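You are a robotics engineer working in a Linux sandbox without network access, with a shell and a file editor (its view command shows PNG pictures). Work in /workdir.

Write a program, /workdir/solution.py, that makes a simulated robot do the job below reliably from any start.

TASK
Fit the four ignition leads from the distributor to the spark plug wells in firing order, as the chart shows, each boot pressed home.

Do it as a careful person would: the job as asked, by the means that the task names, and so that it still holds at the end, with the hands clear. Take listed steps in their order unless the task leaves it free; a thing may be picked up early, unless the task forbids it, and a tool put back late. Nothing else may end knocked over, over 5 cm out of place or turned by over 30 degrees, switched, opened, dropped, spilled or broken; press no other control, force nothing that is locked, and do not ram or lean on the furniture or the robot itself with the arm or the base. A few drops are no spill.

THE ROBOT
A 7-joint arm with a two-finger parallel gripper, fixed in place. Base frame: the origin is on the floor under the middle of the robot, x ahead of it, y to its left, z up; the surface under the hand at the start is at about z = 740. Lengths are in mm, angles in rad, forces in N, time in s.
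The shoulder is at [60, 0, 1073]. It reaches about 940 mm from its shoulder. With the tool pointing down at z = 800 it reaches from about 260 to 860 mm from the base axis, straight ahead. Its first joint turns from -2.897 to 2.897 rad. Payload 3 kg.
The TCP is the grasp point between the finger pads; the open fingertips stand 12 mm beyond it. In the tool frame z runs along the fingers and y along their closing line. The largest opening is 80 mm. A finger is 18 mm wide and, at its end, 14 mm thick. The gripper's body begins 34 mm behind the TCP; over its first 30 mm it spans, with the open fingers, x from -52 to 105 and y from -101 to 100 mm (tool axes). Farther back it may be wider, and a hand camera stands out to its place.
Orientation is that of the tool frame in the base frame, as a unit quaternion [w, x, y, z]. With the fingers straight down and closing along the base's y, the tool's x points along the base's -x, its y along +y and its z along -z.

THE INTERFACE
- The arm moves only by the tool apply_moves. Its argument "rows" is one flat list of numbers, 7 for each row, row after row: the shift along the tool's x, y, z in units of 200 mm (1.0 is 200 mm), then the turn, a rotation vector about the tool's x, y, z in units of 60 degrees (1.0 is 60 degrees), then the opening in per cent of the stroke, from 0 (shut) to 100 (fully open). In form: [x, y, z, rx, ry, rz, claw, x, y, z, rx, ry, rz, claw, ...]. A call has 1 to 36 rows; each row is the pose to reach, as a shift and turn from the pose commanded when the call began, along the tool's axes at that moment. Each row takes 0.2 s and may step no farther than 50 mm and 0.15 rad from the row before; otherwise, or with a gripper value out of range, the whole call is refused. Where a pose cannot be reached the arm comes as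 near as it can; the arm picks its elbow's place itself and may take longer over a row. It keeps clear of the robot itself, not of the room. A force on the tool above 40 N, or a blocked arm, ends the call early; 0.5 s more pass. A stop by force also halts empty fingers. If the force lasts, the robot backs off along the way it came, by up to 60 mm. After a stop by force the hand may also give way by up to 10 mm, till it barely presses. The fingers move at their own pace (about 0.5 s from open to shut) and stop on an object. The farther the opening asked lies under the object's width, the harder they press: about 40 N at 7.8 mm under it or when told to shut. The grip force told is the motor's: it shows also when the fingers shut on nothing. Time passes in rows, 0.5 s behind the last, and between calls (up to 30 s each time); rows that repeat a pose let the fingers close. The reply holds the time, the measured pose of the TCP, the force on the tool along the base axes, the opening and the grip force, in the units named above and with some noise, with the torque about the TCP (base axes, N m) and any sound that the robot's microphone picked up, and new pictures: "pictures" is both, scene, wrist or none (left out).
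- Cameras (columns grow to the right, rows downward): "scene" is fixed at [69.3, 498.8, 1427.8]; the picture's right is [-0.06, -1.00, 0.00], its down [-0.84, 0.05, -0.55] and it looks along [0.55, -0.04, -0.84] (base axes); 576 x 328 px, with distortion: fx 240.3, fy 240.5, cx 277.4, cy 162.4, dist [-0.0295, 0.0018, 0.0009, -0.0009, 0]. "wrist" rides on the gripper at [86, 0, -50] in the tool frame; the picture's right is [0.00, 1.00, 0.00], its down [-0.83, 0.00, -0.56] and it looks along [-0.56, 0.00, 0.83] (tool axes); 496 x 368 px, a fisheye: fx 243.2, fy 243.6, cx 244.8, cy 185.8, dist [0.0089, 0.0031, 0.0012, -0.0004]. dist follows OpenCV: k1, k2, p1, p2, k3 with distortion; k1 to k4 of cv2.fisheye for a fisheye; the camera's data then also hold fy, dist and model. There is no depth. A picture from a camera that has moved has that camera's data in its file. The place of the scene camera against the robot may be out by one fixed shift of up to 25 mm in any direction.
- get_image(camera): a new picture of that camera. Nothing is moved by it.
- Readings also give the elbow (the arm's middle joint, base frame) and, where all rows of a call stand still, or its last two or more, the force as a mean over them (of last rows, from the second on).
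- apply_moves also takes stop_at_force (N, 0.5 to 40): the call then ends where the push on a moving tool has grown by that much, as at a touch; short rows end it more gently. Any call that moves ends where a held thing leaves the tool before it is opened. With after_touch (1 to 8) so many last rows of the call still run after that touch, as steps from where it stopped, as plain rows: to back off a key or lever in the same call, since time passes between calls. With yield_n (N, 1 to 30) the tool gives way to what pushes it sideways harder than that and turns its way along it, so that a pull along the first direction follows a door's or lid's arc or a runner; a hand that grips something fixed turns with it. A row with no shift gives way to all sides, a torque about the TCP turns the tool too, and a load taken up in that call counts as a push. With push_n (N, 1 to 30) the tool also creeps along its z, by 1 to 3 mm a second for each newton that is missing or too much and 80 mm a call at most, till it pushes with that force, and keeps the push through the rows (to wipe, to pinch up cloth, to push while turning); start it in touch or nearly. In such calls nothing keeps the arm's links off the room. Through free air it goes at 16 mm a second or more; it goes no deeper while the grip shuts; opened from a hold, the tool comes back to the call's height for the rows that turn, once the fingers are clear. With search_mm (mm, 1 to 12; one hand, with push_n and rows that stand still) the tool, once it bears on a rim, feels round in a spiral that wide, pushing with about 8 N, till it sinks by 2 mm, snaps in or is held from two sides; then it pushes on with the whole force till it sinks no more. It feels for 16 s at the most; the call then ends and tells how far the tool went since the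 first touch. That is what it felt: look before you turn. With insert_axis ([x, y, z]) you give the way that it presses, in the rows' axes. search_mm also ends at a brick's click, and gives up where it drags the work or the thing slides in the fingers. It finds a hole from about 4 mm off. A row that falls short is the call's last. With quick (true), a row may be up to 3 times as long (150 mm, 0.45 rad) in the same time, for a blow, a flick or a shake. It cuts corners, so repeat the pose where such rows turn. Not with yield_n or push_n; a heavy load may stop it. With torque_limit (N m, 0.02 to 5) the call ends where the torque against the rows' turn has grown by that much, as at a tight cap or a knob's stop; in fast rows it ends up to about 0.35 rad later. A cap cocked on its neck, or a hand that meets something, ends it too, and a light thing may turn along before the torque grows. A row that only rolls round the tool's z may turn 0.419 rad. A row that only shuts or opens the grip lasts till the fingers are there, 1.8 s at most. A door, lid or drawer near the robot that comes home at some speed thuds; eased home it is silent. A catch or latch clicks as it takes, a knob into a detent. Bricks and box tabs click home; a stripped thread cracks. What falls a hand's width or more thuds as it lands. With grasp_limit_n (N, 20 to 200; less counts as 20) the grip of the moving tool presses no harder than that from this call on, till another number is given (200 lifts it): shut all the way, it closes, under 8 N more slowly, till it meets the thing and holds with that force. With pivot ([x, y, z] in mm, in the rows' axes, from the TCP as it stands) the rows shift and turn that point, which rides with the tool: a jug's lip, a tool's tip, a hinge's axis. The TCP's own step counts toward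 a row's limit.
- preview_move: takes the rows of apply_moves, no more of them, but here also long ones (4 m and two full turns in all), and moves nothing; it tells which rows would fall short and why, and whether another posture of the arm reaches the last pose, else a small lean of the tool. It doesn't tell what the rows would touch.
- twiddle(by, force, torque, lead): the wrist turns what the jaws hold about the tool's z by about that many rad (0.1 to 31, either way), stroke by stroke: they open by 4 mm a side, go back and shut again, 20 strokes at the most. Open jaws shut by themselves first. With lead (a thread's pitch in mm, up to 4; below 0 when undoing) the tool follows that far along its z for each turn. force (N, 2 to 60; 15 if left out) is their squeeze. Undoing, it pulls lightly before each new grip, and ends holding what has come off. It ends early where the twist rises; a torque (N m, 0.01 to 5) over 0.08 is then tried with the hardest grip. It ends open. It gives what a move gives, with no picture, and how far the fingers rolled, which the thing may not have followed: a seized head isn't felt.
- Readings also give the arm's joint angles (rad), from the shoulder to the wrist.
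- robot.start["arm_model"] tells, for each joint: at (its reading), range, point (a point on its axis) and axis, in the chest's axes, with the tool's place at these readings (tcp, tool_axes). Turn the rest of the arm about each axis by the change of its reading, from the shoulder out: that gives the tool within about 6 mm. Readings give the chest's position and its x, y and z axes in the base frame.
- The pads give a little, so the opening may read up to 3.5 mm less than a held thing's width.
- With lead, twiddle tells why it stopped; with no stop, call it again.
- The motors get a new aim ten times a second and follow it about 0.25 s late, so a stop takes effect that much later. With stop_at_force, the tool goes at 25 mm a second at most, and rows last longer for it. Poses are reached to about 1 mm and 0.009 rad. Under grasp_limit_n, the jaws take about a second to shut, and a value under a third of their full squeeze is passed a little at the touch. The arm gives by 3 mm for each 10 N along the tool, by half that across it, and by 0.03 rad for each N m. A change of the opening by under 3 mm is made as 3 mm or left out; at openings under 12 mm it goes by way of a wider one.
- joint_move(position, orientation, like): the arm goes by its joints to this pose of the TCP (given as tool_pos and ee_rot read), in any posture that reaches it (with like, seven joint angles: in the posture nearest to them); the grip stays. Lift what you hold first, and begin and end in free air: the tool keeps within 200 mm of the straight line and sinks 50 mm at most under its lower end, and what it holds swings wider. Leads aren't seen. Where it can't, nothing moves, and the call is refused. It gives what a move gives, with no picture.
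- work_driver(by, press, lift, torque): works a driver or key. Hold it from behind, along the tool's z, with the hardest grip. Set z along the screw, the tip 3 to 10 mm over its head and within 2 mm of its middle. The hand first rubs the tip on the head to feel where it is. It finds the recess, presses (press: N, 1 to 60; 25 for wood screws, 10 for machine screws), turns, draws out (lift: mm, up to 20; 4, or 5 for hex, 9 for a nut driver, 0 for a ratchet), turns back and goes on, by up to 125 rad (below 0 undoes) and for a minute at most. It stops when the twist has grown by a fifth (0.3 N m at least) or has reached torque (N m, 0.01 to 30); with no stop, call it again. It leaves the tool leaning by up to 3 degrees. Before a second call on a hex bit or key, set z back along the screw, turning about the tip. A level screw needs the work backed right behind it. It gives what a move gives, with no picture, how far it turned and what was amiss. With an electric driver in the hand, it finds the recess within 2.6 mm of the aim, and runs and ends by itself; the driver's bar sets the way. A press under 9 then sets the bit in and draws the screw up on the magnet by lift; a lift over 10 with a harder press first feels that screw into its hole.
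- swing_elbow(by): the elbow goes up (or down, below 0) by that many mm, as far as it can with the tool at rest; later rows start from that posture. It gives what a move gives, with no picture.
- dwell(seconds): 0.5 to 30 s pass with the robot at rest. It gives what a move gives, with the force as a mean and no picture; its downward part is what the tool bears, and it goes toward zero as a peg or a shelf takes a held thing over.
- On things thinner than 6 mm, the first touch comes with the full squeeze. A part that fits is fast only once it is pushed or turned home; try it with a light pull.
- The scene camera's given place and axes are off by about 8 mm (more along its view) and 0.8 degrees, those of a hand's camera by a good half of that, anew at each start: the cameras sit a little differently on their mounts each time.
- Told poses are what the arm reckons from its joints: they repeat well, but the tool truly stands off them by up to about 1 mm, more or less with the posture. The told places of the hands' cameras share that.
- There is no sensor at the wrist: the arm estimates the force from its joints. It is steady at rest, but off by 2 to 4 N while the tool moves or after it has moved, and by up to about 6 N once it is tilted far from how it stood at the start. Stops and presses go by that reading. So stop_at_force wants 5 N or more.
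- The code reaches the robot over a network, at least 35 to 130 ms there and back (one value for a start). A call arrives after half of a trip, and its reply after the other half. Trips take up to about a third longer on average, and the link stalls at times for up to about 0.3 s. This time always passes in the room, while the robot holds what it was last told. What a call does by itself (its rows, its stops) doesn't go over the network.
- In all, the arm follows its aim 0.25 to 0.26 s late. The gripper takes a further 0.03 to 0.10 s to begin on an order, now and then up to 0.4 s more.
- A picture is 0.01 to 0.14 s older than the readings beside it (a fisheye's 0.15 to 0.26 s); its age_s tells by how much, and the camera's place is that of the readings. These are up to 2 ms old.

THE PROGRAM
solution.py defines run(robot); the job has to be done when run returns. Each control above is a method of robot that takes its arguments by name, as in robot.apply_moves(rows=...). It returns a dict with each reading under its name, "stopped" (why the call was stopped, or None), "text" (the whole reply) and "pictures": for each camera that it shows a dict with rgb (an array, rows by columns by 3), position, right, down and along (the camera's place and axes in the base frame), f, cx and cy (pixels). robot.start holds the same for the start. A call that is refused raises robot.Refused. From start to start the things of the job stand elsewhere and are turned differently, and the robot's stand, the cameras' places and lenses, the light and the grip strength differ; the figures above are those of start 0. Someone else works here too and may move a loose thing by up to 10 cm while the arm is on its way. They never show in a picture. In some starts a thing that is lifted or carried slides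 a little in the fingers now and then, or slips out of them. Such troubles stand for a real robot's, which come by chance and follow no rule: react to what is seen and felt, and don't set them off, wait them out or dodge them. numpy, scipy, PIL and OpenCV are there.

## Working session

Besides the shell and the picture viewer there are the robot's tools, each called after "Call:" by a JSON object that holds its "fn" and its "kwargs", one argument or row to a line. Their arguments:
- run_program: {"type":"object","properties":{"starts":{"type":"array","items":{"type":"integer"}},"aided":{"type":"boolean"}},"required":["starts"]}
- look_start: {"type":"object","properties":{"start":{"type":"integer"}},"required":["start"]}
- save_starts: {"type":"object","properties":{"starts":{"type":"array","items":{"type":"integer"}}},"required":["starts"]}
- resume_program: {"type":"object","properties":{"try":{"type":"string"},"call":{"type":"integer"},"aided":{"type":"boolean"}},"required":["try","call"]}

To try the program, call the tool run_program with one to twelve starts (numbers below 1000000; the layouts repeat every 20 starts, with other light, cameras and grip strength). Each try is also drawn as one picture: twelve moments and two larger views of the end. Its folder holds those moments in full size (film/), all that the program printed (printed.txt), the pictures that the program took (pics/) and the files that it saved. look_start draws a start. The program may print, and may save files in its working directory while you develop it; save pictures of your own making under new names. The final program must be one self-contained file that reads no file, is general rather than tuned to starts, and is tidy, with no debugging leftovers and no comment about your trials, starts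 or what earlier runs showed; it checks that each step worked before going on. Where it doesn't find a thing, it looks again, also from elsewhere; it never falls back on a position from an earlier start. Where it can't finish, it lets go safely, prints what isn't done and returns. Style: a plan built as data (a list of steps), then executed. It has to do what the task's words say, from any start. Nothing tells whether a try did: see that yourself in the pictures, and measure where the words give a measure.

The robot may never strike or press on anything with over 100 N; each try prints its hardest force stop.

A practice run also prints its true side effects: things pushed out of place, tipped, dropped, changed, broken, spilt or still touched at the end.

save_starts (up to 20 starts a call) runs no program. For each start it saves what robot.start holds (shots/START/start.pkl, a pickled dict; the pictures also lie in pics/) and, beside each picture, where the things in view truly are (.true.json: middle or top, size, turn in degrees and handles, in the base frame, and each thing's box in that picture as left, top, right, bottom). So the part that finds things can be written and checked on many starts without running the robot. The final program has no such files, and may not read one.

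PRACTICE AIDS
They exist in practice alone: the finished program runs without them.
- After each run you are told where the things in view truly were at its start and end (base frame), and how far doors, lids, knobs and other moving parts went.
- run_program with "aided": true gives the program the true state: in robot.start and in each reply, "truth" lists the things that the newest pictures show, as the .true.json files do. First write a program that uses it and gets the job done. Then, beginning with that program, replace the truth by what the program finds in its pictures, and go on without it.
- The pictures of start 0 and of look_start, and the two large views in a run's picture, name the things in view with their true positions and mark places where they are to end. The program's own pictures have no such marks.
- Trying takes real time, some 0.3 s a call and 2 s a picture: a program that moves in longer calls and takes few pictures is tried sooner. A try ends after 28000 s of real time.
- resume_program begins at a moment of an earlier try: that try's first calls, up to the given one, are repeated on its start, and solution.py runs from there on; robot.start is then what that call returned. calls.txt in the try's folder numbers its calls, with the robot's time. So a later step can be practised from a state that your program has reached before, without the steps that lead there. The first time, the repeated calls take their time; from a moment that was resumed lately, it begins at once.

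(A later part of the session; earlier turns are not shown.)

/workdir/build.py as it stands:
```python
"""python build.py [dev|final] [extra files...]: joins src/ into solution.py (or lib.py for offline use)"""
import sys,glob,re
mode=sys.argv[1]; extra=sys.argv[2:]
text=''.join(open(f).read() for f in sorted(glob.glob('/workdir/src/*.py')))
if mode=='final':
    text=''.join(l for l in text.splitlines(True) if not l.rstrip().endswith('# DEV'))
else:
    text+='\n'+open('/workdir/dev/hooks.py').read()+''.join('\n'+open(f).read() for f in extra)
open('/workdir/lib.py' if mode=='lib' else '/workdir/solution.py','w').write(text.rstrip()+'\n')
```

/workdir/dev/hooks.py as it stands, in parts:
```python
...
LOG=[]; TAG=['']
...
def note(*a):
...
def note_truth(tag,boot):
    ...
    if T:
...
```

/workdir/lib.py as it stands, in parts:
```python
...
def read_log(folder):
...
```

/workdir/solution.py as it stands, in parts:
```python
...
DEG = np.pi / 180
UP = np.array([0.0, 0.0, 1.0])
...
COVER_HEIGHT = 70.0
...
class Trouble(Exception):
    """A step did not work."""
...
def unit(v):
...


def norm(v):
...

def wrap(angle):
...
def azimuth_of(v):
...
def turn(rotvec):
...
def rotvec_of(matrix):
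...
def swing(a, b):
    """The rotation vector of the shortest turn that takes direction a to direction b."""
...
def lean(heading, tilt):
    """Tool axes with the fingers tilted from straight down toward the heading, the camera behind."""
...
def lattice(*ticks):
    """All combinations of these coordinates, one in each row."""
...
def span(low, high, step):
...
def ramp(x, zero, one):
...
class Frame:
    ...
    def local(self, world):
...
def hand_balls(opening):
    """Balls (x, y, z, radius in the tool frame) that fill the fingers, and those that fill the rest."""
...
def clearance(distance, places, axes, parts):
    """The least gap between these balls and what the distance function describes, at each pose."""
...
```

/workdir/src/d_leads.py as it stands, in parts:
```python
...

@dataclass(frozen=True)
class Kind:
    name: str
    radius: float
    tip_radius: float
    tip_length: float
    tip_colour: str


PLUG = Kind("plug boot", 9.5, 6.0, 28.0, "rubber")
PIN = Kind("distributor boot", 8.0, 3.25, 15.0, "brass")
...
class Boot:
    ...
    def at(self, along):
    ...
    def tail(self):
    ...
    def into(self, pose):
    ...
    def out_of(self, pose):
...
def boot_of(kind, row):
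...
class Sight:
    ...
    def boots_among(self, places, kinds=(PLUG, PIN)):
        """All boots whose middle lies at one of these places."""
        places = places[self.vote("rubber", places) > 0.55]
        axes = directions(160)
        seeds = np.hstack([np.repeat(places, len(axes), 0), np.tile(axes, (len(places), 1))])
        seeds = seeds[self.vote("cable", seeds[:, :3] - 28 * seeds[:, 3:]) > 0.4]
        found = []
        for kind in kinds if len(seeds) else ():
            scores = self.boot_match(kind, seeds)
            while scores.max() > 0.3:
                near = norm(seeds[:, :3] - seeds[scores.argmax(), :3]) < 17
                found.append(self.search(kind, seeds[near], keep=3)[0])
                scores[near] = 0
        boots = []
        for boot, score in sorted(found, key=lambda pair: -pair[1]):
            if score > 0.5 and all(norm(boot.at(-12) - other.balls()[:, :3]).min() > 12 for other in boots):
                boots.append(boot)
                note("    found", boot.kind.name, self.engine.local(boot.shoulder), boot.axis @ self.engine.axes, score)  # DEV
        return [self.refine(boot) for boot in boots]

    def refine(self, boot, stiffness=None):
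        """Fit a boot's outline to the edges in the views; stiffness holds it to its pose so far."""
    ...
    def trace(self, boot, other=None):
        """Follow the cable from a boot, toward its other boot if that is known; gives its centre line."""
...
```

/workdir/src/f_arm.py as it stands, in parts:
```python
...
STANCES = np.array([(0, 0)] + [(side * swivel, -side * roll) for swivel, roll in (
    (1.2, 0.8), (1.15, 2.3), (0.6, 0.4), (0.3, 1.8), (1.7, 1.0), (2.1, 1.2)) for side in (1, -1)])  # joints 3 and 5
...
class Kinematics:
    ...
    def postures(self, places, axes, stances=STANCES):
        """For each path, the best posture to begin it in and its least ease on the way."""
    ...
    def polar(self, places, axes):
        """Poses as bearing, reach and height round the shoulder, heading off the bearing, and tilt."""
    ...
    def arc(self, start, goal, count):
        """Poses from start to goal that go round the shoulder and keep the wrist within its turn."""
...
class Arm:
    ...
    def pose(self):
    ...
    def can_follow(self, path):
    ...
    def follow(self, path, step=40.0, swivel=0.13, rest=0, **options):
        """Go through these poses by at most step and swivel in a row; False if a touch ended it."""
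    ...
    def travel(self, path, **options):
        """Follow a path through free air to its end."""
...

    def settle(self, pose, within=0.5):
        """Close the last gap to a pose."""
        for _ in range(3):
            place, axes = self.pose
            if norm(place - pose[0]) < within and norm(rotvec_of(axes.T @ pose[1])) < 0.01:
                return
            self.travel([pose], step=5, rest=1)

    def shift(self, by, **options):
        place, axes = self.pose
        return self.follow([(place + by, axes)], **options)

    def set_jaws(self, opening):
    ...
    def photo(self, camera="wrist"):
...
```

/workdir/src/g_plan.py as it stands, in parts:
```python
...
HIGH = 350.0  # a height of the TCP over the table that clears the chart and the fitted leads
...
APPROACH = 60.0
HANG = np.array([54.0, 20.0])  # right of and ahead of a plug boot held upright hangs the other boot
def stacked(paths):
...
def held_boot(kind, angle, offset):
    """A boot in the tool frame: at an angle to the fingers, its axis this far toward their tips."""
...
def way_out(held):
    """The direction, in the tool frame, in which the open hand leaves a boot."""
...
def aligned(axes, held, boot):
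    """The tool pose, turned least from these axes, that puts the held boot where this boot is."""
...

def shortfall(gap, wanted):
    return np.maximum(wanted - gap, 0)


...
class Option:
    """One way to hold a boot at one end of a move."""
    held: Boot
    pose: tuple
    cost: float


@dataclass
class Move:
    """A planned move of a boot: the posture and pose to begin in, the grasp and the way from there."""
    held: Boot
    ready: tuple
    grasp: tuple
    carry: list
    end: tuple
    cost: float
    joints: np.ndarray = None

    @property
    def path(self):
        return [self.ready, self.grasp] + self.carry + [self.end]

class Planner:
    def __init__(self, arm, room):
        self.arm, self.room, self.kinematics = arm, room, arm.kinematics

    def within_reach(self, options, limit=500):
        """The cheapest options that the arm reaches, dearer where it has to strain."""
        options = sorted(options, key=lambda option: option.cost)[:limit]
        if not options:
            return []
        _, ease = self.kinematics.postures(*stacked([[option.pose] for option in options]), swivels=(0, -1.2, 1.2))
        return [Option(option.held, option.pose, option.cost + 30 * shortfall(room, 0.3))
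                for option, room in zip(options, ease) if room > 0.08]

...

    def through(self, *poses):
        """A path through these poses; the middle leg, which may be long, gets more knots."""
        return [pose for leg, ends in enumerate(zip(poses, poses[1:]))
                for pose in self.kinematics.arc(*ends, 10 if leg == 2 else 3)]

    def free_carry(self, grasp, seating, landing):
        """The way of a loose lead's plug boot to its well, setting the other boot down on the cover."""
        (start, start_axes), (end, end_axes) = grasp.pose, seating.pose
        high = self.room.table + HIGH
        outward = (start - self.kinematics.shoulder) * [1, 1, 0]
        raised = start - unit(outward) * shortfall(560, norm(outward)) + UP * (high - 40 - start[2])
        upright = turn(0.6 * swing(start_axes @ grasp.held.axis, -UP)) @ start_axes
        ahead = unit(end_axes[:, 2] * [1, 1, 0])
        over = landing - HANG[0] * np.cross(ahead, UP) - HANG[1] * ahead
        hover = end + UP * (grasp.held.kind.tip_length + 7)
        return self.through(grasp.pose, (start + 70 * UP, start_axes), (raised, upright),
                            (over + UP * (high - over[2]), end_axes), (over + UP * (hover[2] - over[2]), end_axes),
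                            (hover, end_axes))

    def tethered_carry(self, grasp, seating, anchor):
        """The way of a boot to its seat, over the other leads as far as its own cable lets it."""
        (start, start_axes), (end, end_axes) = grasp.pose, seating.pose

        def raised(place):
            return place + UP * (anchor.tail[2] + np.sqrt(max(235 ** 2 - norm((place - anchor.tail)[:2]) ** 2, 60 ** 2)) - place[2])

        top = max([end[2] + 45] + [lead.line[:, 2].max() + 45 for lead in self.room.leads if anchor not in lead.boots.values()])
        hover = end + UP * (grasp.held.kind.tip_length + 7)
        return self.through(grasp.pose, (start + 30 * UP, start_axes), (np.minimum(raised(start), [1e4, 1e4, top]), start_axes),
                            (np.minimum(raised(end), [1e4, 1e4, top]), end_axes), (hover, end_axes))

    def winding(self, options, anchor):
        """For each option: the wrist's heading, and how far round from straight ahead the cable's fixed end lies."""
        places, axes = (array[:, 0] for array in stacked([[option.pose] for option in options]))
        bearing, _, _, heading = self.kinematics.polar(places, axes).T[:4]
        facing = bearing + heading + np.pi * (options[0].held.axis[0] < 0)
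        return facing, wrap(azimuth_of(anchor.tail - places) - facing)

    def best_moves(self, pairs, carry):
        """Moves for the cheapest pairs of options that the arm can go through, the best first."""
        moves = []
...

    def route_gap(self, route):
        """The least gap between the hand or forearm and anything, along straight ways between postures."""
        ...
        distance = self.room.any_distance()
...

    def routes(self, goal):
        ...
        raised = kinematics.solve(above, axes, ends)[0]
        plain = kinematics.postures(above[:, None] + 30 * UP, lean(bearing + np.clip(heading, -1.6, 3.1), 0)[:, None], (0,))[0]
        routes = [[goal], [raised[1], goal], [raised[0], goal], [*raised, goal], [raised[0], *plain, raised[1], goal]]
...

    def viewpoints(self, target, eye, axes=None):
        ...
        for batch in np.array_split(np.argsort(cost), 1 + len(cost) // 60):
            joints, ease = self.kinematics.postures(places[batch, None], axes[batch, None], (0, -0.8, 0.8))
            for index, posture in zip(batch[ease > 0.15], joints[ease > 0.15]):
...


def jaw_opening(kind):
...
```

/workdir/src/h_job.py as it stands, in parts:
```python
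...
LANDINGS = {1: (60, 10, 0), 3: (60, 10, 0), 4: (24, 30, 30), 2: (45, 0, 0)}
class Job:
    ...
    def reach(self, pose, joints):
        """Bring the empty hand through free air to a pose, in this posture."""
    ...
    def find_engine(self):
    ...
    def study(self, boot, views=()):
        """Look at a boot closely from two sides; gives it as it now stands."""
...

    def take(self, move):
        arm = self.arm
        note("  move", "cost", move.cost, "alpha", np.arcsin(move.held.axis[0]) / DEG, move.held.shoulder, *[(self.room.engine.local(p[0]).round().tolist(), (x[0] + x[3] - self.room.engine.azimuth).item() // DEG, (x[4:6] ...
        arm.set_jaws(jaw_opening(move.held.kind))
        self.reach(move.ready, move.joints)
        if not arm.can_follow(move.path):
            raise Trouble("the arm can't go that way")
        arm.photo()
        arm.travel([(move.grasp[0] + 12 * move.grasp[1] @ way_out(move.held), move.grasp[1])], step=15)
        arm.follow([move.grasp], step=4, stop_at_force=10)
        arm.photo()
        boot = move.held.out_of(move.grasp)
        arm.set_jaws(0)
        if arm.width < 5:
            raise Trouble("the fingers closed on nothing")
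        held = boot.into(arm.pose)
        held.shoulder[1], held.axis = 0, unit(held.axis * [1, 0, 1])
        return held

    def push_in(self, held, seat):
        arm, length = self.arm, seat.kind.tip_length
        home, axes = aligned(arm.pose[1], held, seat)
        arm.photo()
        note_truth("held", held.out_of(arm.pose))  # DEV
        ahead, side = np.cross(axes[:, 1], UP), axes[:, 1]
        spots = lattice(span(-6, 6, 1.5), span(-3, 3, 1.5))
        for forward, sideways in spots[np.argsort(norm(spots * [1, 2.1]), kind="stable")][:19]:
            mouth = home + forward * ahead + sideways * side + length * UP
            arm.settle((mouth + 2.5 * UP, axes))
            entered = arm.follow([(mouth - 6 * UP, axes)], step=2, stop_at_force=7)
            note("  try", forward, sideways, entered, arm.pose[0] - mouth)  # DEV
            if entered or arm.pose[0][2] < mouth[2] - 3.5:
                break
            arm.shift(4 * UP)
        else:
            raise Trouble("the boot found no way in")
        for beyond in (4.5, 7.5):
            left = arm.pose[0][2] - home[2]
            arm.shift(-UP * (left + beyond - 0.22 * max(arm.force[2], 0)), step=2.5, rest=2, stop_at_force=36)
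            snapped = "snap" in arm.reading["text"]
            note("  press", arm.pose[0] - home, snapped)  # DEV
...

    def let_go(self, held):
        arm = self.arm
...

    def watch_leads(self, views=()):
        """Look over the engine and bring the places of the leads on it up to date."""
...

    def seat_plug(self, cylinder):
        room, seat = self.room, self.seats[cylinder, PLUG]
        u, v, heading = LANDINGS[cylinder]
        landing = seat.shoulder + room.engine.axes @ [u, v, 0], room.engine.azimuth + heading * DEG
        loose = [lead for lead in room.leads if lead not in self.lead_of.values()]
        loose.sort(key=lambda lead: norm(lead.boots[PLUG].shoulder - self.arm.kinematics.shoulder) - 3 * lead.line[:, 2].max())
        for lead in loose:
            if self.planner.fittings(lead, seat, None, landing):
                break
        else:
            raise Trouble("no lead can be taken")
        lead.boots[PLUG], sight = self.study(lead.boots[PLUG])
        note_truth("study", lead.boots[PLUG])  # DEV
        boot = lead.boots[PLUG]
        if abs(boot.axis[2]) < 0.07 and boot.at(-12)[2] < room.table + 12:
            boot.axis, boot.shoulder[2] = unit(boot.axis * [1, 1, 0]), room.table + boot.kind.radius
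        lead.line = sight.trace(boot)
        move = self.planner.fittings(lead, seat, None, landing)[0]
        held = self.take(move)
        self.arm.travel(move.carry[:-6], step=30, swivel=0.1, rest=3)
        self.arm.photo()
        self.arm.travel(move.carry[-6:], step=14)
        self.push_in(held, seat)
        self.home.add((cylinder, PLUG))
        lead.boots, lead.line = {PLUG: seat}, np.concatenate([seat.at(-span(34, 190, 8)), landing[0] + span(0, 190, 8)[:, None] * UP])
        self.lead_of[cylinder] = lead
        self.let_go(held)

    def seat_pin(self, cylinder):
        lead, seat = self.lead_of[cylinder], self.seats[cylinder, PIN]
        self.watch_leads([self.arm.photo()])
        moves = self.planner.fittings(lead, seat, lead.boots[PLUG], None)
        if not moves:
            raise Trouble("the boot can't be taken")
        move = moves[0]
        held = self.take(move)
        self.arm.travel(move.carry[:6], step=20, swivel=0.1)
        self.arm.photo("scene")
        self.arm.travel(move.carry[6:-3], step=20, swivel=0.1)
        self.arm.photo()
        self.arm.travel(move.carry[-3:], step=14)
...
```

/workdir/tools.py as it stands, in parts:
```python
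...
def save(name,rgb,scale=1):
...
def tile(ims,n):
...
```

```bash
cd /workdir && python - <<'E'
p='src/g_plan.py'; s=open(p).read()
a=s.index('@dataclass\nclass Move:'); b=s.index('class Planner:')
s=s[:a]+'''@dataclass
class Move:
    """A planned path of the hand with the hold that it has on a boot, and the posture to begin it in."""
    held: Boot
    path: list
    cost: float
    joints: np.ndarray = None


'''+s[b:]
s=s.replace("swivels=(0, -1.2, 1.2))","STANCES[:5])").replace("[:, None], (0,))[0]","[:, None], STANCES[:1])[0]").replace("axes[batch, None], (0, -0.8, 0.8))","axes[batch, None], STANCES[:3])")
a=s.index('    def through(self'); b=s.index('    def route_gap(')
s=s[:a]+'''    def through(self, *poses):
        """A path through these poses with knots close together."""
        path = [poses[0]]
        for start, goal in zip(poses, poses[1:]):
            length = norm(goal[0] - start[0]) / 35 + norm(rotvec_of(start[1].T @ goal[1])) / 0.25
            path += self.kinematics.arc(start, goal, int(length) + 1)
        return path

    def workable(self, moves):
        """Those moves that the arm can go through, each with its posture, the best first."""
        if not moves:
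            return []
        longest = max(len(move.path) for move in moves)
        places, axes = stacked([move.path + move.path[-1:] * (longest - len(move.path)) for move in moves])
        for move, *path, posture, ease in zip(moves, places, axes, *self.kinematics.postures(places, axes)):
            free = clearance(self.room.solid_distance, *path, hand_balls(0)[1]).min() > 3
            move.joints = posture
            move.cost += 60 * shortfall(ease, 0.3) if ease > 0.08 and free else np.inf
        return sorted((move for move in moves if np.isfinite(move.cost)), key=lambda move: move.cost)

    def pickups(self, lead):
        """Moves that lift a loose lead by its plug boot, in a hold that suits the wells."""
        holds = [(held_boot(PLUG, angle * DEG, offset), (angle - 40) / 2 + offset / 2)
                 for angle in (40, 45) for offset in (2, 7.3)]
        moves = []
        for grasp in self.grasps(lead, lead.boots[PLUG], holds)[:20]:
            place, axes = grasp.pose
            outward = (place - self.kinematics.shoulder) * [1, 1, 0]
            raised = at_height(place - unit(outward) * shortfall(540, norm(outward)), self.room.table + HIGH)
            upright = turn(swing(axes[:, 2], -UP)) @ axes
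            path = self.through(grasp.pose, (place + 70 * UP, axes), (raised, upright))
            moves.append(Move(grasp.held, [grasp.ready] + path, grasp.cost))
        return self.workable(moves)

    def deliveries(self, lead, seat, held, landing, heading):
        """Moves that bring a held plug boot to its well and set the other boot down on the landing place."""
        here, moves = self.arm.pose[0], []
        for seating in self.seatings(lead, seat, [held]):
            end, axes = seating.pose
            ahead = unit(axes[:, 2] * [1, 1, 0])
            bearings = azimuth_of(np.array([here, end]) - self.kinematics.shoulder)
            over = landing - HANG[0] * np.cross(ahead, UP) - HANG[1] * ahead
            path = self.through((here, lean(azimuth_of(ahead) + bearings[0] - bearings[1], 0)),
                                (at_height(over, here[2]), axes), (at_height(over, seating.hover[0][2]), axes),
                                seating.hover)
            moves.append(Move(held, path + [seating.pose], seating.cost + 40 * abs(wrap(azimuth_of(ahead) - heading))))
        return self.workable(sorted(moves, key=lambda move: move.cost)[:12])

    def tethered_path(self, grasp, seating, anchor):
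        """The way of a boot to its seat, over the other leads as far as its own cable lets it."""
        (start, start_axes), (end, end_axes) = grasp.pose, seating.pose
        top = 45 + max([end[2]] + [lead.line[:, 2].max() for lead in self.room.leads if anchor not in lead.boots.values()])

        def raised(place):
            rise = np.sqrt(max(235 ** 2 - norm((place - anchor.tail)[:2]) ** 2, 60 ** 2))
            return at_height(place, min(top, anchor.tail[2] + rise))

        return [grasp.ready] + self.through(grasp.pose, (start + 30 * UP, start_axes), (raised(start), start_axes),
                                            (raised(end), end_axes), seating.hover) + [seating.pose]

    def winding(self, options, anchor):
        """For each option: the wrist's heading, and how far round from straight ahead the cable's fixed end lies."""
        places, axes = (array[:, 0] for array in stacked([[option.pose] for option in options]))
        bearing, _, _, heading = self.kinematics.polar(places, axes).T[:4]
        facing = bearing + heading + np.pi * (options[0].held.axis[0] < 0)
        return facing, wrap(azimuth_of(anchor.tail - places) - facing)

    def transfers(self, lead, seat, anchor):
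        """Moves that take a boot to its seat while the lead's other boot, the anchor, is seated."""
        boot = lead.boots[seat.kind]
        holds = [(held_boot(boot.kind, angle * DEG, offset), abs(abs(angle) - 40) / 5 + offset / 2)
                 for angle in (30, 40, 50, 60, -30, -40, -50, -60, -75) for offset in (2, 7.3)]
        grasps = self.grasps(lead, boot, holds)
        seatings = self.seatings(lead, seat, {grasp.held: None for grasp in grasps})
        note("   options", len(grasps), min([g.cost for g in grasps] + [999]), len(seatings), min([g.cost for g in seatings] + [999]))  # DEV
        pairs = []
        for held, _ in holds:
            starts, ends = ([option for option in options if option.held is held] for options in (grasps, seatings))
            if not starts or not ends:
                continue
            cost = np.add.outer([option.cost for option in starts], [option.cost for option in ends])
            (facing, aside), (end_facing, end_aside) = self.winding(starts, anchor), self.winding(ends, anchor)
            sweep = wrap((end_facing + end_aside)[None] - (facing + aside)[:, None])
            spin = end_facing[None] - facing[:, None]
            cost += 25 * (shortfall(1.3, np.abs(aside))[:, None] + shortfall(1.3, np.abs(aside[:, None] + sweep - spin)))
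            cost += 2 * np.abs(spin - 2 * sweep)
            pairs += [(cost[i, j], starts[i], ends[j]) for i, j in np.argwhere(cost < cost.min() + 60)]
        chosen = []
        for cost, grasp, end in sorted(pairs, key=lambda pair: pair[0]):
            if len(chosen) < 60 and not any(grasp.is_like(other[1]) and end.is_like(other[2]) for other in chosen):
                chosen.append((cost, grasp, end))
        return self.workable([Move(grasp.held, self.tethered_path(grasp, end, anchor), cost) for cost, grasp, end in chosen])

'''+s[b:]
s=s.replace('''    pose: tuple
    cost: float

''','''    pose: tuple
    cost: float

    @property
    def ready(self):
        """The pose from which the open hand comes in."""
        return self.pose[0] + APPROACH * self.pose[1] @ way_out(self.held), self.pose[1]

    @property
    def hover(self):
        """The pose with the boot's tip just over its seat."""
        return self.pose[0] + UP * (self.held.kind.tip_length + 8), self.pose[1]

    def is_like(self, other):
        return self.held is other.held and np.sum(self.pose[1] * other.pose[1]) > 2.95 and norm(self.pose[0] - other.pose[0]) < 40

''',1)
s=s.replace('''def shortfall(''','''def at_height(place, height):
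    return np.append(place[:2], height)


def shortfall(''')
open(p,'w').write(s)

p='src/f_arm.py'; s=open(p).read()
a=s.index('    def settle('); b=s.index('    def shift(')
s=s[:a]+s[b:]
open(p,'w').write(s)

p='src/h_job.py'; s=open(p).read()
a=s.index('    def take('); b=s.index('    def let_go(')
s=s[:a]+'''    def take(self, move):
        """Go to the start of a move and close the fingers on its boot; gives the boot in the tool frame."""
        arm, (ready, grasp) = self.arm, move.path[:2]
        note_plan(self, move)  # DEV
        arm.set_jaws(jaw_opening(move.held.kind))
        self.reach(ready, move.joints)
        if not arm.can_follow(move.path):
            raise Trouble("the arm can't go that way")
        arm.photo()
        arm.travel([(grasp[0] + 0.2 * (ready[0] - grasp[0]), grasp[1])], step=15)
        arm.follow([grasp], step=4, stop_at_force=10)
        arm.photo()  # DEV
        boot = move.held.out_of(grasp)
        arm.set_jaws(0)
        if arm.width < 9:
            raise Trouble("the fingers did not close on the boot")
        held = boot.into(arm.pose)
        held.shoulder[1], held.axis = 0, unit(held.axis * [1, 0, 1])
        return held

    def find_mouth(self, held, seat):
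        """Dab the boot's tip round the seat's mouth, the likeliest spots first, until it sinks in."""
        arm = self.arm
        home, axes = aligned(arm.pose[1], held, seat)
        arm.photo()
        note_truth("held", held.out_of(arm.pose))  # DEV
        offsets = lattice(span(-9, 9, 0.5), span(-4, 4, 0.5))
        spots = home + seat.kind.tip_length * UP + offsets @ [np.cross(axes[:, 1], UP), axes[:, 1]]
        odds = (1 + norm(offsets / [3.2, 1.8]) ** 2) ** -3
        caught = ramp(norm(offsets[:, None] - offsets), 1.8, 0.9)
        for _ in range(24):
            spot, place = spots[(caught @ odds).argmax()], arm.pose[0]
            over = max(place[2], spot[2] - 1) + 3.5
            arm.follow([(at_height(place, over), axes), (at_height(spot, over), axes), (spot - 8 * UP, axes)],
                       step=2, stop_at_force=9)
            note("  try", (arm.pose[0] - home - seat.kind.tip_length * UP) @ np.array([np.cross(axes[:, 1], UP), axes[:, 1], UP]).T)  # DEV
            if arm.pose[0][2] < spot[2] - 5:
                return
            odds *= 1 - 0.95 * ramp(norm((spots - arm.pose[0])[:, :2]), 1.8, 0.9)
        raise Trouble("the boot found no way in")

    def press_home(self, held, seat):
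        """Press an entered boot down till it snaps; one that jams is let loose to right itself and taken anew."""
        arm = self.arm
        home, axes = aligned(arm.pose[1], held, seat)
        for force in (24, 28, 32, 32):
            arm.follow([(at_height(arm.pose[0], home[2] - 12), axes)], step=2, stop_at_force=force)
            note("  press", arm.pose[0] - home, "snap" in arm.reading["text"], arm.force)  # DEV
            if "snap" in arm.reading["text"]:
                return
            if force > 24:
                arm.set_jaws(2 * seat.kind.radius + 4)
                ahead = np.cross(axes[:, 1], UP)
                arm.shift(ahead * ((home - arm.pose[0]) @ ahead))
                arm.set_jaws(0)
        raise Trouble("the boot did not go home")

'''+s[b:]
a=s.index('    def seat_plug(')
s=s[:a]+'''    def seat_plug(self, cylinder):
        arm, room, seat = self.arm, self.room, self.seats[cylinder, PLUG]
        u, v, heading = LANDINGS[cylinder]
        landing = seat.shoulder + room.engine.axes @ [u, v, 0], room.engine.azimuth + heading * DEG
        loose = [lead for lead in room.leads if lead not in self.lead_of.values()]
        loose.sort(key=lambda lead: norm(lead.boots[PLUG].shoulder - arm.kinematics.shoulder) - 3 * lead.line[:, 2].max())
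        for lead in loose:
            if self.planner.pickups(lead):
                break
        else:
            raise Trouble("no lead can be taken")
        lead.boots[PLUG], sight = self.study(lead.boots[PLUG])
        note_truth("study", lead.boots[PLUG])  # DEV
        lead.line = sight.trace(lead.boots[PLUG])
        moves = self.planner.pickups(lead)
        if not moves:
            raise Trouble("the lead can't be taken")
        held = self.take(moves[0])
        room.leads.remove(lead)
        arm.travel(moves[0].path[2:], step=25, swivel=0.1)
        arm.photo("scene"); note_hang(arm)  # DEV
        move = self.planner.deliveries(lead, seat, held, *landing)[0]
        note_plan(self, move)  # DEV
        self.reach(move.path[0], move.joints)
        top = max(index for index, pose in enumerate(move.path) if pose[0][2] > move.path[0][0][2] - 1)
        arm.travel(move.path[:top + 1], step=25, swivel=0.1, rest=5)
        arm.photo("scene"); note_hang(arm)  # DEV
        arm.travel(move.path[top:-1], step=18)
        self.find_mouth(held, seat)
        self.press_home(held, seat)
        self.home.add((cylinder, PLUG))
        lead.boots, lead.line = {PLUG: seat}, np.concatenate([seat.at(-span(34, 190, 8)), landing[0] + span(0, 190, 8)[:, None] * UP])
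        self.lead_of[cylinder] = lead
        room.leads.append(lead)
        self.let_go(held)

    def seat_pin(self, cylinder):
        lead, seat = self.lead_of[cylinder], self.seats[cylinder, PIN]
        self.watch_leads([self.arm.photo()])
        moves = self.planner.transfers(lead, seat, lead.boots[PLUG])
        if not moves:
            raise Trouble("the boot can't be taken")
        move = moves[0]
        held = self.take(move)
        for part in np.array_split(np.arange(2, len(move.path) - 1), 3):
            self.arm.travel([move.path[index] for index in part], step=18, swivel=0.1)
            self.arm.photo("scene")  # DEV
        self.find_mouth(held, seat)
        self.press_home(held, seat)
        self.home.add((cylinder, PIN))
        lead.boots[PIN] = seat
        plug = lead.boots[PLUG]
        share = span(0, 1, 1 / 43)[:, None]
        lead.line = plug.tail + (seat.tail - plug.tail) * (1 - np.cos(np.pi * share)) / 2 + 135 * np.sin(np.pi * share) * UP
        self.let_go(held)
        self.arm.photo()


def run(robot):
    job = Job(robot)
    job.find_engine()
    for cylinder in job.firing_order:
        for step in (job.seat_plug, job.seat_pin):
            TAG[0] = f"{step.__name__}{cylinder}"; note("STEP", TAG[0])  # DEV
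            try:
                step(cylinder)
            except Trouble as trouble:
                print(step.__name__, cylinder, trouble)
                return
    job.watch_leads()
'''
open(p,'w').write(s)

p='src/d_leads.py'; s=open(p).read()
s=s.replace('''        return [self.refine(boot) for boot in boots]
''','''        return [self.laid_flat(self.refine(boot)) for boot in boots]

    def laid_flat(self, boot):
        """A boot that all but lies on the table is taken to lie on it."""
        middle, height = boot.at(-12), self.engine.origin[2] - COVER_HEIGHT + boot.kind.radius
        if abs(boot.axis[2]) > 0.11 or middle[2] > height + 2.5:
            return boot
        return boot_of(boot.kind, np.array([*middle[:2], height, *boot.axis[:2], 0]))
''')
open(p,'w').write(s)
E
cat >> dev/hooks.py <<'E'
def describe(job,p):
    x=job.arm.kinematics.polar(p[0][None],p[1][None])[0]
    return f"{job.room.engine.local(p[0]).round().astype(int).tolist()} h{wrap(x[0]+x[3]-job.room.engine.azimuth)/DEG:.0f} t{(x[4:6]/DEG).round().astype(int).tolist()}"
def note_plan(job,move):
    note("  move cost",move.cost,"alpha",round(np.arctan2(move.held.axis[0],move.held.axis[2])/DEG),move.held.shoulder,describe(job,move.path[1]),'->',describe(job,move.path[-1]),'q',move.joints)
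def note_hang(arm):
    T=[t for x in LOG[-1:] if x for t in x if 'distributor' in t['name']]
    if T:
        t=min(T,key=lambda t:norm(arm.pose[0]-t['centre'])); y=unit(arm.pose[1][:,1]*[1,1,0])
        note('  hang ahead/left/up',(t['centre']-arm.pose[0])@np.array([np.cross(y,UP),y,UP]).T,'tilt',t.get('tilt'))
E
cat > dev/n.sh <<'E'
#!/bin/bash
# compact notes: n.sh run starts...
r=$1; shift
for s in "$@"; do echo "=== $s: $(tail -n 5 /workdir/runs/${r}_start$s/printed.txt | cut -c1-300)"; grep -v -E '^   (mv|pic)|^    found|^calib|^chart|^read|^collar' /workdir/runs/${r}_start$s/notes.txt | awk '/^  try/{sub(/^  try/,""); gsub(/ +/," "); t=t $0; next} {if(t!=""){print "  try" t; t=""}; print} END{if(t!="")print "  try" t}' | cut -c1-${W:-260}; done
E
chmod +x dev/n.sh; python build.py dev && python -c "import ast;ast.parse(open('solution.py').read())"
```

```text
(no output)
```

Call:
{"fn": "run_program", "kwargs": {
  "starts": [0,8,9,4],
  "aided": true
}}

```text
start 0: the program ran to its end; ended at 270 s after 144 calls; force stops 0; side effects: ht lead b boot is still touched; picture: runs/011_start0/film.png
truly, at the start (base frame, mm): ignition lead middle [193.0, 645.0, 744.0]; spark plug boot middle [80.0, 620.0, 749.0], turned -66.0 degrees; distributor boot middle [105.0, 581.0, 748.0], turned -67.0 degrees; ignition lead middle [165.0, 548.0, 744.0]; spark plug boot middle [55.0, 512.0, 749.0], turned -60.0 degrees; distributor boot middle [83.0, 475.0, 748.0], turned -60.0 degrees; ignition lead middle [439.0, 231.0, 789.0]; spark plug boot middle [376.0, 167.0, 750.0], turned -38.0 degrees; distributor boot middle [416.0, 143.0, 748.0], turned -38.0 degrees; ignition lead middle [591.0, 43.0, 744.0]; spark plug boot middle [476.0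, 47.0, 749.0], turned -81.0 degrees; distributor boot middle [490.0, 3.0, 748.0], turned -81.0 degrees
truly, at the end (base frame, mm): ignition lead middle [193.0, 645.0, 744.0]; spark plug boot middle [80.0, 620.0, 749.0], turned -66.0 degrees; distributor boot middle [105.0, 581.0, 748.0], turned -67.0 degrees; ignition lead middle [418.0, 330.0, 946.0]; spark plug boot middle [380.0, 339.0, 841.0], turned -42.0 degrees; distributor boot middle [425.0, 306.0, 835.0], turned -40.0 degrees; ignition lead middle [439.0, 231.0, 789.0]; ignition lead middle [343.0, 446.0, 931.0]; spark plug boot middle [263.0, 451.0, 813.0], turned -22.0 degrees; distributor boot middle [433.0, 419.0, 846.0], turned 25.0 degrees; firing order chart middle [516.0, 662.0, 873.0], turned -43.0 degrees
seat_plug 3 the boot found no way in

start 8: the program ran to its end; ended at 355 s after 216 calls; force stops 1, the hardest at 40 N; side effects: none; picture: runs/011_start8/film.png
truly, at the start (base frame, mm): ignition lead middle [114.0, 622.0, 744.0]; spark plug boot middle [18.0, 558.0, 749.0], turned -45.0 degrees; distributor boot middle [55.0, 530.0, 748.0], turned -45.0 degrees; ignition lead middle [194.0, 525.0, 744.0]; spark plug boot middle [92.0, 472.0, 749.0], turned -51.0 degrees; distributor boot middle [126.0, 440.0, 748.0], turned -51.0 degrees; ignition lead middle [671.0, 233.0, 744.0]; spark plug boot middle [555.0, 233.0, 749.0], turned -78.0 degrees; distributor boot middle [571.0, 189.0, 748.0], turned -78.0 degrees; ignition lead middle [658.0, 48.0, 744.0]; spark plug boot middle [546.0, 21.0, 749.0], turned -65.0 degrees; distributor boot middle [572.0, -18.0, 748.0], turned -65.0 degrees; firing order chart middle [515.0, 658.0, 873.0], turned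 -55.0 degrees
truly, at the end (base frame, mm): ignition lead middle [427.0, 374.0, 925.0]; spark plug boot middle [437.0, 277.0, 813.0], turned -13.0 degrees; distributor boot middle [433.0, 476.0, 846.0], turned 116.0 degrees; ignition lead middle [194.0, 525.0, 744.0]; distributor boot middle [126.0, 440.0, 748.0], turned -51.0 degrees; ignition lead middle [393.0, 385.0, 934.0]; spark plug boot middle [379.0, 335.0, 813.0], turned -45.0 degrees; distributor boot middle [405.0, 448.0, 846.0], turned 114.0 degrees; ignition lead middle [338.0, 441.0, 930.0]; spark plug boot middle [263.0, 451.0, 813.0], turned -7.0 degrees; distributor boot middle [433.0, 419.0, 846.0], turned 35.0 degrees; firing order chart middle [515.0, 658.0, 873.0], turned -55.0 degrees
seat_plug 2 no lead can be taken

start 9: the program ran to its end; ended at 143 s after 67 calls; force stops 0; side effects: ht lead d boot is still touched; picture: runs/011_start9/film.png
truly, at the start (base frame, mm): ignition lead middle [688.0, -27.0, 744.0]; spark plug boot middle [636.0, 76.0, 749.0], turned -142.0 degrees; distributor boot middle [604.0, 43.0, 748.0], turned -142.0 degrees; ignition lead middle [555.0, -109.0, 744.0]; spark plug boot middle [492.0, -27.0, 749.0], turned -149.0 degrees; distributor boot middle [456.0, -57.0, 748.0], turned -148.0 degrees; ignition lead middle [324.0, -474.0, 744.0]; spark plug boot middle [230.0, -403.0, 749.0], turned -101.0 degrees; distributor boot middle [227.0, -449.0, 748.0], turned -101.0 degrees; ignition lead middle [210.0, -561.0, 744.0]; spark plug boot middle [104.0, -516.0, 749.0], turned -102.0 degrees; distributor boot middle [101.0, -562.0, 748.0], turned -102.0 degrees
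truly, at the end (base frame, mm): ignition lead middle [688.0, -27.0, 744.0]; ignition lead middle [555.0, -109.0, 744.0]; distributor boot middle [456.0, -57.0, 748.0], turned -148.0 degrees; ignition lead middle [324.0, -474.0, 744.0]; spark plug boot middle [230.0, -403.0, 749.0], turned -101.0 degrees; distributor boot middle [227.0, -449.0, 748.0], turned -101.0 degrees; ignition lead middle [536.0, -247.0, 942.0]; spark plug boot middle [521.0, -194.0, 841.0], turned -138.0 degrees; distributor boot middle [507.0, -252.0, 835.0], turned -129.0 degrees; firing order chart middle [695.0, -480.0, 873.0], turned -130.0 degrees
seat_plug 1 the boot found no way in

start 4: the program ran to its end; ended at 134 s after 77 calls; force stops 0; side effects: ht lead b boot is still touched; ht lead b cap is still touched; picture: runs/011_start4/film.png
truly, at the start (base frame, mm): ignition lead middle [185.0, 728.0, 744.0]; spark plug boot middle [86.0, 668.0, 749.0], turned -48.0 degrees; distributor boot middle [122.0, 639.0, 748.0], turned -48.0 degrees; ignition lead middle [300.0, 634.0, 744.0]; spark plug boot middle [192.0, 620.0, 749.0], turned -82.0 degrees; distributor boot middle [205.0, 575.0, 748.0], turned -82.0 degrees; ignition lead middle [665.0, 289.0, 744.0]; spark plug boot middle [563.0, 236.0, 749.0], turned -51.0 degrees; distributor boot middle [597.0, 204.0, 748.0], turned -51.0 degrees; ignition lead middle [784.0, 253.0, 744.0]; spark plug boot middle [708.0, 166.0, 749.0], turned -30.0 degrees; distributor boot middle [751.0, 149.0, 748.0], turned -30.0 degrees
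truly, at the end (base frame, mm): ignition lead middle [185.0, 728.0, 744.0]; spark plug boot middle [86.0, 668.0, 749.0], turned -48.0 degrees; distributor boot middle [122.0, 639.0, 748.0], turned -48.0 degrees; ignition lead middle [335.0, 530.0, 905.0]; spark plug boot middle [369.0, 557.0, 813.0], turned -37.0 degrees; distributor boot middle [385.0, 550.0, 823.0], turned -58.0 degrees; ignition lead middle [784.0, 253.0, 744.0]; distributor boot middle [751.0, 149.0, 748.0], turned -30.0 degrees; firing order chart middle [586.0, 754.0, 873.0], turned -39.0 degrees
seat_pin 1 the fingers did not close on the boot
```

```bash
cd /workdir && W=420 dev/n.sh 011 8 0 9 4
```

```text
=== 8: seat_plug 2 no lead can be taken
STEP seat_plug1
  truth study est-true [-0.53 -0.31  0.68] tilt 90.00 90 yaw -65.00
  move cost 3.65 alpha 40 [ 6.6  0.  19.2] [386, -90, -53] h-20 t[0, 50] -> [386, -90, 280] h-20 t[0, 0] q [ 0.17  0.83 -0.01  1.54 -0.2   1.63 -0.2 ]
  hang ahead/left/up [  90.8  -40.1 -135.2] tilt 15
  move cost 33.85 alpha 40 [ 6.1  0.  19. ] [363, -75, 280] h-22 t[0, -2] -> [-118, -6, 19] h37 t[0, -40] q [-0.31 -0.17  0.35  2.2   0.06  1.1  -0.35]
  hang ahead/left/up [ 17.5 -58.7 -72.9] tilt 12
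  truth held est-true [ 0.11  0.13 -0.5 ] tilt 0.20 1 yaw -7.00
  try [ 0.94 0.22 -6.87]
  press [ 0.29  0.96 -0.57] True [-2.7  1.4  1.9]
STEP seat_pin1
  free [-70.4   0.4   1.8] [ 0.23 -0.34 -0.91] gap 2.96
  truth free est-true [-0.59 -0.36  1.27] tilt 24.40 23 yaw -3.00
   options 485 3.00 496 0.00
  move cost 3.01 alpha 50 [13.3  0.  13.7] [-77, 11, 34] h48 t[-7, -26] -> [22, 98, 45] h90 t[0, -50] q [ 1.45  0.06 -0.46  2.59  1.16  0.44 -1.71]
  truth held est-true [ 0.45 -0.88  0.54] tilt 0.24 1 yaw 35.00
  try [-0.69 -0.16 -2.82] [ 2.14 -0.15 -0.02] [-0.69 -0.02 -6.52]
  press [ 0.6  -0.48  0.18] True [0.5 0.2 1.9]
STEP seat_plug3
  truth study est-true [-0.16 -0.69  0.68] tilt 90.00 90 yaw -78.00
  move cost 3.65 alpha 40 [ 6.6  0.  19.2] [247, 65, -53] h-34 t[0, 50] -> [239, 44, 280] h-34 t[0, 0] q [0.36 1.08 0.02 1.07 0.12 1.86 0.16]
  hang ahead/left/up [  67.1  -45.9 -129.6] tilt 22
  move cost 0.04 alpha 40 [ 6.3  0.  19.7] [215, 41, 279] h-19 t[0, -4] -> [41, -8, 20] h-0 t[0, -40] q [-1.05  0.74  1.76  2.02 -0.75  1.36  0.56]
  hang ahead/left/up [  9.1 -45.  -63.6] tilt 16
  truth held est-true [ 1.09  0.07 -0.5 ] tilt 0.10 1 yaw -45.00
  try [ 0.92 0.13 -3.13] [-2.33 -0.14 -1.13] [-0.14 -0.07 -1.53] [ 1.91 0.13 -8.13]
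  press [1.16 0.95 5.97] False [-2.3 -0.8 -3.3]
  press [ 0.96  0.65 -0.83] True [-3.1 -3.6  4.3]
STEP seat_pin3
  free [89.3  6.5  0.1] [ 0.05 -0.01 -1.  ] gap 3.88
  truth free est-true [-0.74 -0.7  -0.22] tilt 2.99 2 yaw -43.00
   options 458 3.00 489 2.34
  move cost 9.21 alpha 50 [13.3  0.  13.7] [89, 6, 34] h68 t[0, -47] -> [-21, 99, 45] h-135 t[0, -50] q [-0.9   0.61  1.23  2.53  0.5   0.54 -2.13]
  truth held est-true [0.06 0.01 0.98] tilt 0.27 1 yaw 114.00
  try [-0.38 -0.22 -7.03]
  press [0.28 0.58 0.67] True [-0.5  0.5  1.4]
STEP seat_plug4
  truth study est-true [ 0.17 -1.04  0.68] tilt 90.00 90 yaw -45.00
  move cost 3.65 alpha 40 [ 6.6  0.  19.2] [-372, -82, -53] h0 t[0, 50] -> [-350, -101, 280] h0 t[0, 0] q [1.39 0.92 0.05 1.38 0.44 1.59 0.48]
  hang ahead/left/up [  54.9  -36.2 -135.5] tilt 27
  move cost 0.04 alpha 40 [ 6.1  0.  19.6] [-326, -85, 279] h84 t[0, -2] -> [127, -7, 19] h30 t[0, -40] q [ 0.77 -0.06  0.84  2.07  0.05  1.11 -0.72]
  hang ahead/left/up [ 24.2 -50.5 -67.8] tilt 14
  truth held est-true [-0.16  0.98 -0.91] tilt 0.40 1 yaw -13.00
  try [ 1.02 0.05 -7.06]
  press [-0.11  0.9  -1.16] True [-3.1  3.4 -0.6]
STEP seat_pin4
  free [144.3  26.7   0.7] [-0.08  0.02 -1.  ] gap 3.03
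  truth free est-true [-0.83 -0.06  0.32] tilt 4.76 5 yaw -11.00
   options 490 3.00 495 0.00
  move cost 7.51 alpha 50 [13.3  0.  13.7] [149, 26, 34] h98 t[2, -54] -> [-21, 139, 45] h-135 t[0, -50] q [-0.83  1.24  1.22  1.93 -0.34  1.25 -1.91]
  truth held est-true [-0.73  0.01  1.08] tilt 0.40 1 yaw 116.00
  try [-0.05 -0.32 -7.32]
  press [-0.03 -0.25  0.88] True [-1.  -0.4  2. ]
preview would fall short: row 1 (row 1: joint 7 at its end (1 is at the shoulder); short by 4.0 mm and 0.0 rad; no clear posture reaches the last pose from here; it does with the tool turned by [0.524, 0.0, 0
STEP seat_plug2
=== 0: seat_plug 3 the boot found no way in
STEP seat_plug1
  truth study est-true [ 0.13  0.26 -0.43] tilt 90.00 90 yaw -81.00
  move cost 3.65 alpha 40 [ 6.6  0.  19.2] [323, -121, -53] h-36 t[0, 50] -> [323, -121, 280] h-36 t[0, 0] q [ 0.13  0.68 -0.    1.81 -0.03  1.52 -0.02]
  hang ahead/left/up [  86.3  -42.2 -138.5] tilt 16
  move cost 27.60 alpha 40 [ 6.8  0.  20.1] [304, -105, 279] h-33 t[0, -2] -> [-120, -7, 20] h23 t[0, -40] q [-0.69 -0.48  0.73  2.39  0.34  1.15 -0.31]
  hang ahead/left/up [ 20.1 -55.3 -72.6] tilt 13
  truth held est-true [ 1.2   0.6  -0.51] tilt 0.32 1 yaw -22.00
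  try [ 0.9 -0.2 -7.79]
  press [0.31 0.76 0.81] True [-1.9  0.3  0.3]
STEP seat_pin1
  free [-69.5   5.3   1.2] [ 0.15 -0.19 -0.97] gap 3.86
  truth free est-true [ 0.12 -0.18  0.01] tilt 14.11 14 yaw -20.00
   options 486 3.00 496 0.00
  move cost 3.05 alpha 50 [13.3  0.  13.7] [-73, 10, 35] h44 t[-2, -36] -> [22, 98, 46] h90 t[0, -50] q [ 2.11  0.12 -1.09  2.62  1.8   0.43 -2.21]
  truth held est-true [ 0.14 -0.66  0.27] tilt 0.11 0 yaw 24.00
  try [ 0.15 -0.36 -6.84]
  press [0.45 0.17 0.26] True [-1.6  0.7  1.6]
STEP seat_plug3
  truth study est-true [-0.23 -0.13 -0.43] tilt 90.00 90 yaw -60.00
  move cost 3.65 alpha 40 [ 6.6  0.  19.2] [-309, -89, -53] h-15 t[0, 50] -> [-309, -89, 280] h-15 t[0, 0] q [1.26 0.72 0.06 1.77 0.56 1.37 0.48]
  hang ahead/left/up [  86.6  -41.  -138.4] tilt 16
  move cost 0.05 alpha 40 [ 6.6  0.  19.9] [-287, -75, 279] h40 t[0, -3] -> [41, -8, 20] h0 t[0, -40] q [-0.13  0.49  1.83  2.11 -0.5   1.21  0.4 ]
  hang ahead/left/up [ 23.4 -66.3 -67. ] tilt 8
  truth held est-true [ 0.94  0.9  -0.16] tilt 0.42 0 yaw -43.00
  try [ 1.11 0.33 -1.73] [-2.64 -0.16 0.57] [ 1.04 0.26 -1.53] [-1.93 -0.16 0.37] [ 0.12 -0.37 -0.03] [-1.72 1.32 0.47] [ 2.67 -0.09 -1.53] [ 0.05 -2. 0.47] [0.4 1.89 0.47] [ 3.02 -1.72 0.37] [3.3 1.11 0.07] [-2.5 -2. 0.57] [-3.98 0.48 0.47] [ 4.36 0.19 -0.43] [ 2.03 -2.85 0.47] [-0.94 -0.3 0.57] [-5.25 -0.8 0.47] [1.68 3.16 0.57] [-2.64 2.1 0.47] [ 5.56 -0.73 0.57] [ 1.18 -2.28 0.27] [-1.01 2.6 0.57] [-5.18 1.96 0.6
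=== 9: seat_plug 1 the boot found no way in
STEP seat_plug1
  truth study est-true [-0.29  0.56 -0.07] tilt 90.00 90 yaw -102.00
  move cost 3.65 alpha 40 [ 6.6  0.  19.2] [392, -53, -53] h33 t[0, 50] -> [392, -53, 280] h33 t[0, 0] q [-1.11  0.65 -0.09  1.9  -0.68  1.24 -0.54]
  hang ahead/left/up [  85.5  -41.6 -140.7] tilt 16
  move cost 2.12 alpha 40 [ 6.2  0.  20. ] [368, -38, 279] h-58 t[0, -2] -> [-123, -8, 20] h0 t[0, -40] q [ 0.14  0.64 -1.81  2.09  0.65  1.29 -0.08]
  hang ahead/left/up [ 44.8 -55.6 -84. ] tilt 12
  truth held est-true [ 2.61 -3.08  0.26] tilt 0.46 14 yaw -138.00
  try [ 0.04 -0.31 1.06] [-2.08 0.1 1.16] [ 2.23 -0.09 0.86] [-0.18 1.03 1.36] [-0.94 -1.74 1.16] [2.36 1.61 1.06] [ 2.03 -1.15 0.86] [-3.92 -0.06 0.96] [-1.52 1.37 0.96] [ 4.07 -0.36 0.46] [-2.85 -1.39 1.16] [1.09 1.04 0.76] [ 1.26 -2.22 0.96] [-3.8 2.63 1.16] [0.37 2.87 1.16] [4.69 2.12 0.76] [ 3.59 -2.41 0.76] [-5.62 0.36 1.06] [-0.45 -1.1 1.06] [ 6.26 0.29 -0.04] [-5.39 -2.54 1.06] [-2.38 1.93 0.96] [-1.36 -2.59 
=== 4: seat_pin 1 the fingers did not close on the boot
STEP seat_plug1
  truth study est-true [ 2.89 -0.9   3.78] tilt 89.06 90 yaw -82.00
  move cost 5.38 alpha 40 [ 6.6  0.  19.2] [-281, -67, -50] h-41 t[8, 49] -> [-229, -152, 280] h-41 t[0, 0] q [1.05 1.04 0.11 1.16 0.54 1.55 0.88]
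  hang ahead/left/up [  73.3  -18.5 -118.6] tilt 29
  move cost 0.15 alpha 40 [ 7.1  0.  19.1] [-220, -136, 279] h14 t[0, -4] -> [-123, -7, 19] h0 t[0, -40] q [-0.14  0.74  1.75  2.01 -0.75  1.36  0.81]
  hang ahead/left/up [ 26.9   0.5 -37.3] tilt 16
  truth held est-true [-2.67 -3.15  2.2 ] tilt 0.40 1 yaw -35.00
  try [-0.03 0.51 2.16] [ 1.39 -0.9 2.26] [-1.37 -0.27 1.86] [ 3.01 -0.12 2.26] [-2.93 0.57 -7.04]
  press [-3.06 -2.28  9.36] False [ 0.9 -4.6 -1.8]
  press [-3.16 -2.48  2.16] True [ 0.7 -3.1  0.5]
STEP seat_pin1
  free [-107.6   25.8   -4.2] [ 0.31  0.49 -0.81] gap 31.47
  truth free est-true [-5.98 -0.66 -6.04] tilt 35.52 30 yaw -28.00
   options 196 20.23 388 0.00
  move cost 26.80 alpha 60 [12.8  0.  15.8] [-116, 15, 28] h152 t[-4, -25] -> [27, 98, 46] h90 t[0, -60] q [ 0.94  0.89  0.02  1.16  0.18  1.49 -2.53]
```

View /workdir/runs/011_start8/film.png

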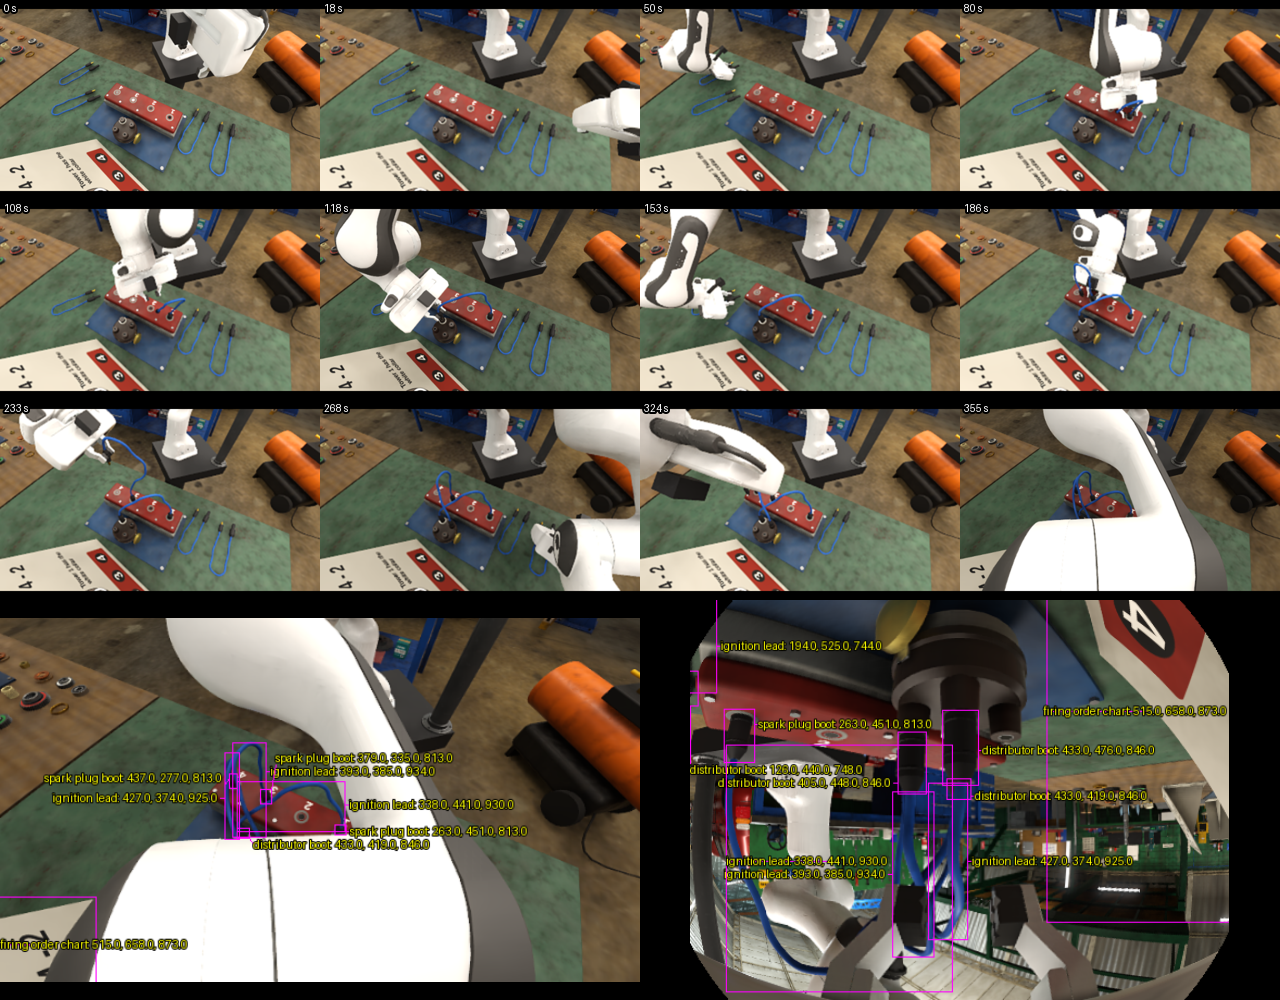

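```bash
cd /workdir && grep -n "pic" runs/011_start4/notes.txt | tail -22 | awk '{printf "%s %s %s; ", $3,$4,$5}'; cat > dev/v1.py <<'E'
import sys; sys.path.insert(0,'/workdir')
from lib import *
import tools
ims=[]
for a in sys.argv[1:]:
    if '_' in a: V=read_log('runs/'+a.replace('_','_start')); name=a
    else:
        im=np.asarray(V[int(a)].picture['rgb']).copy()
        im=(255*(im/255.)**0.75).astype(np.uint8)
        im=cv2.resize(im,(496,368),interpolation=cv2.INTER_CUBIC); cv2.putText(im,f'{name}:{a}',(3,14),0,0.5,(255,255,0)); ims.append(im)
tools.save('v.png',tools.tile(ims,3))
E
python build.py lib; python dev/v1.py 011_4 12 13 14 15 16 17 18 19 011_9 18
```

```text
4 wrist ; 5 wrist ; 6 wrist ; 7 wrist ; 8 wrist ; 9 wrist ; 10 wrist ; 11 wrist ; 12 wrist seat_plug1; 13 wrist seat_plug1; 14 wrist seat_plug1; 15 wrist seat_plug1; 16 scene seat_plug1; 17 scene seat_plug1; 18 wrist seat_plug1; 19 wrist seat_pin1; 20 wrist seat_pin1; 21 wrist seat_pin1; 22 wrist seat_pin1; 23 wrist seat_pin1; 24 wrist seat_pin1; 25 wrist seat_pin1; 
```

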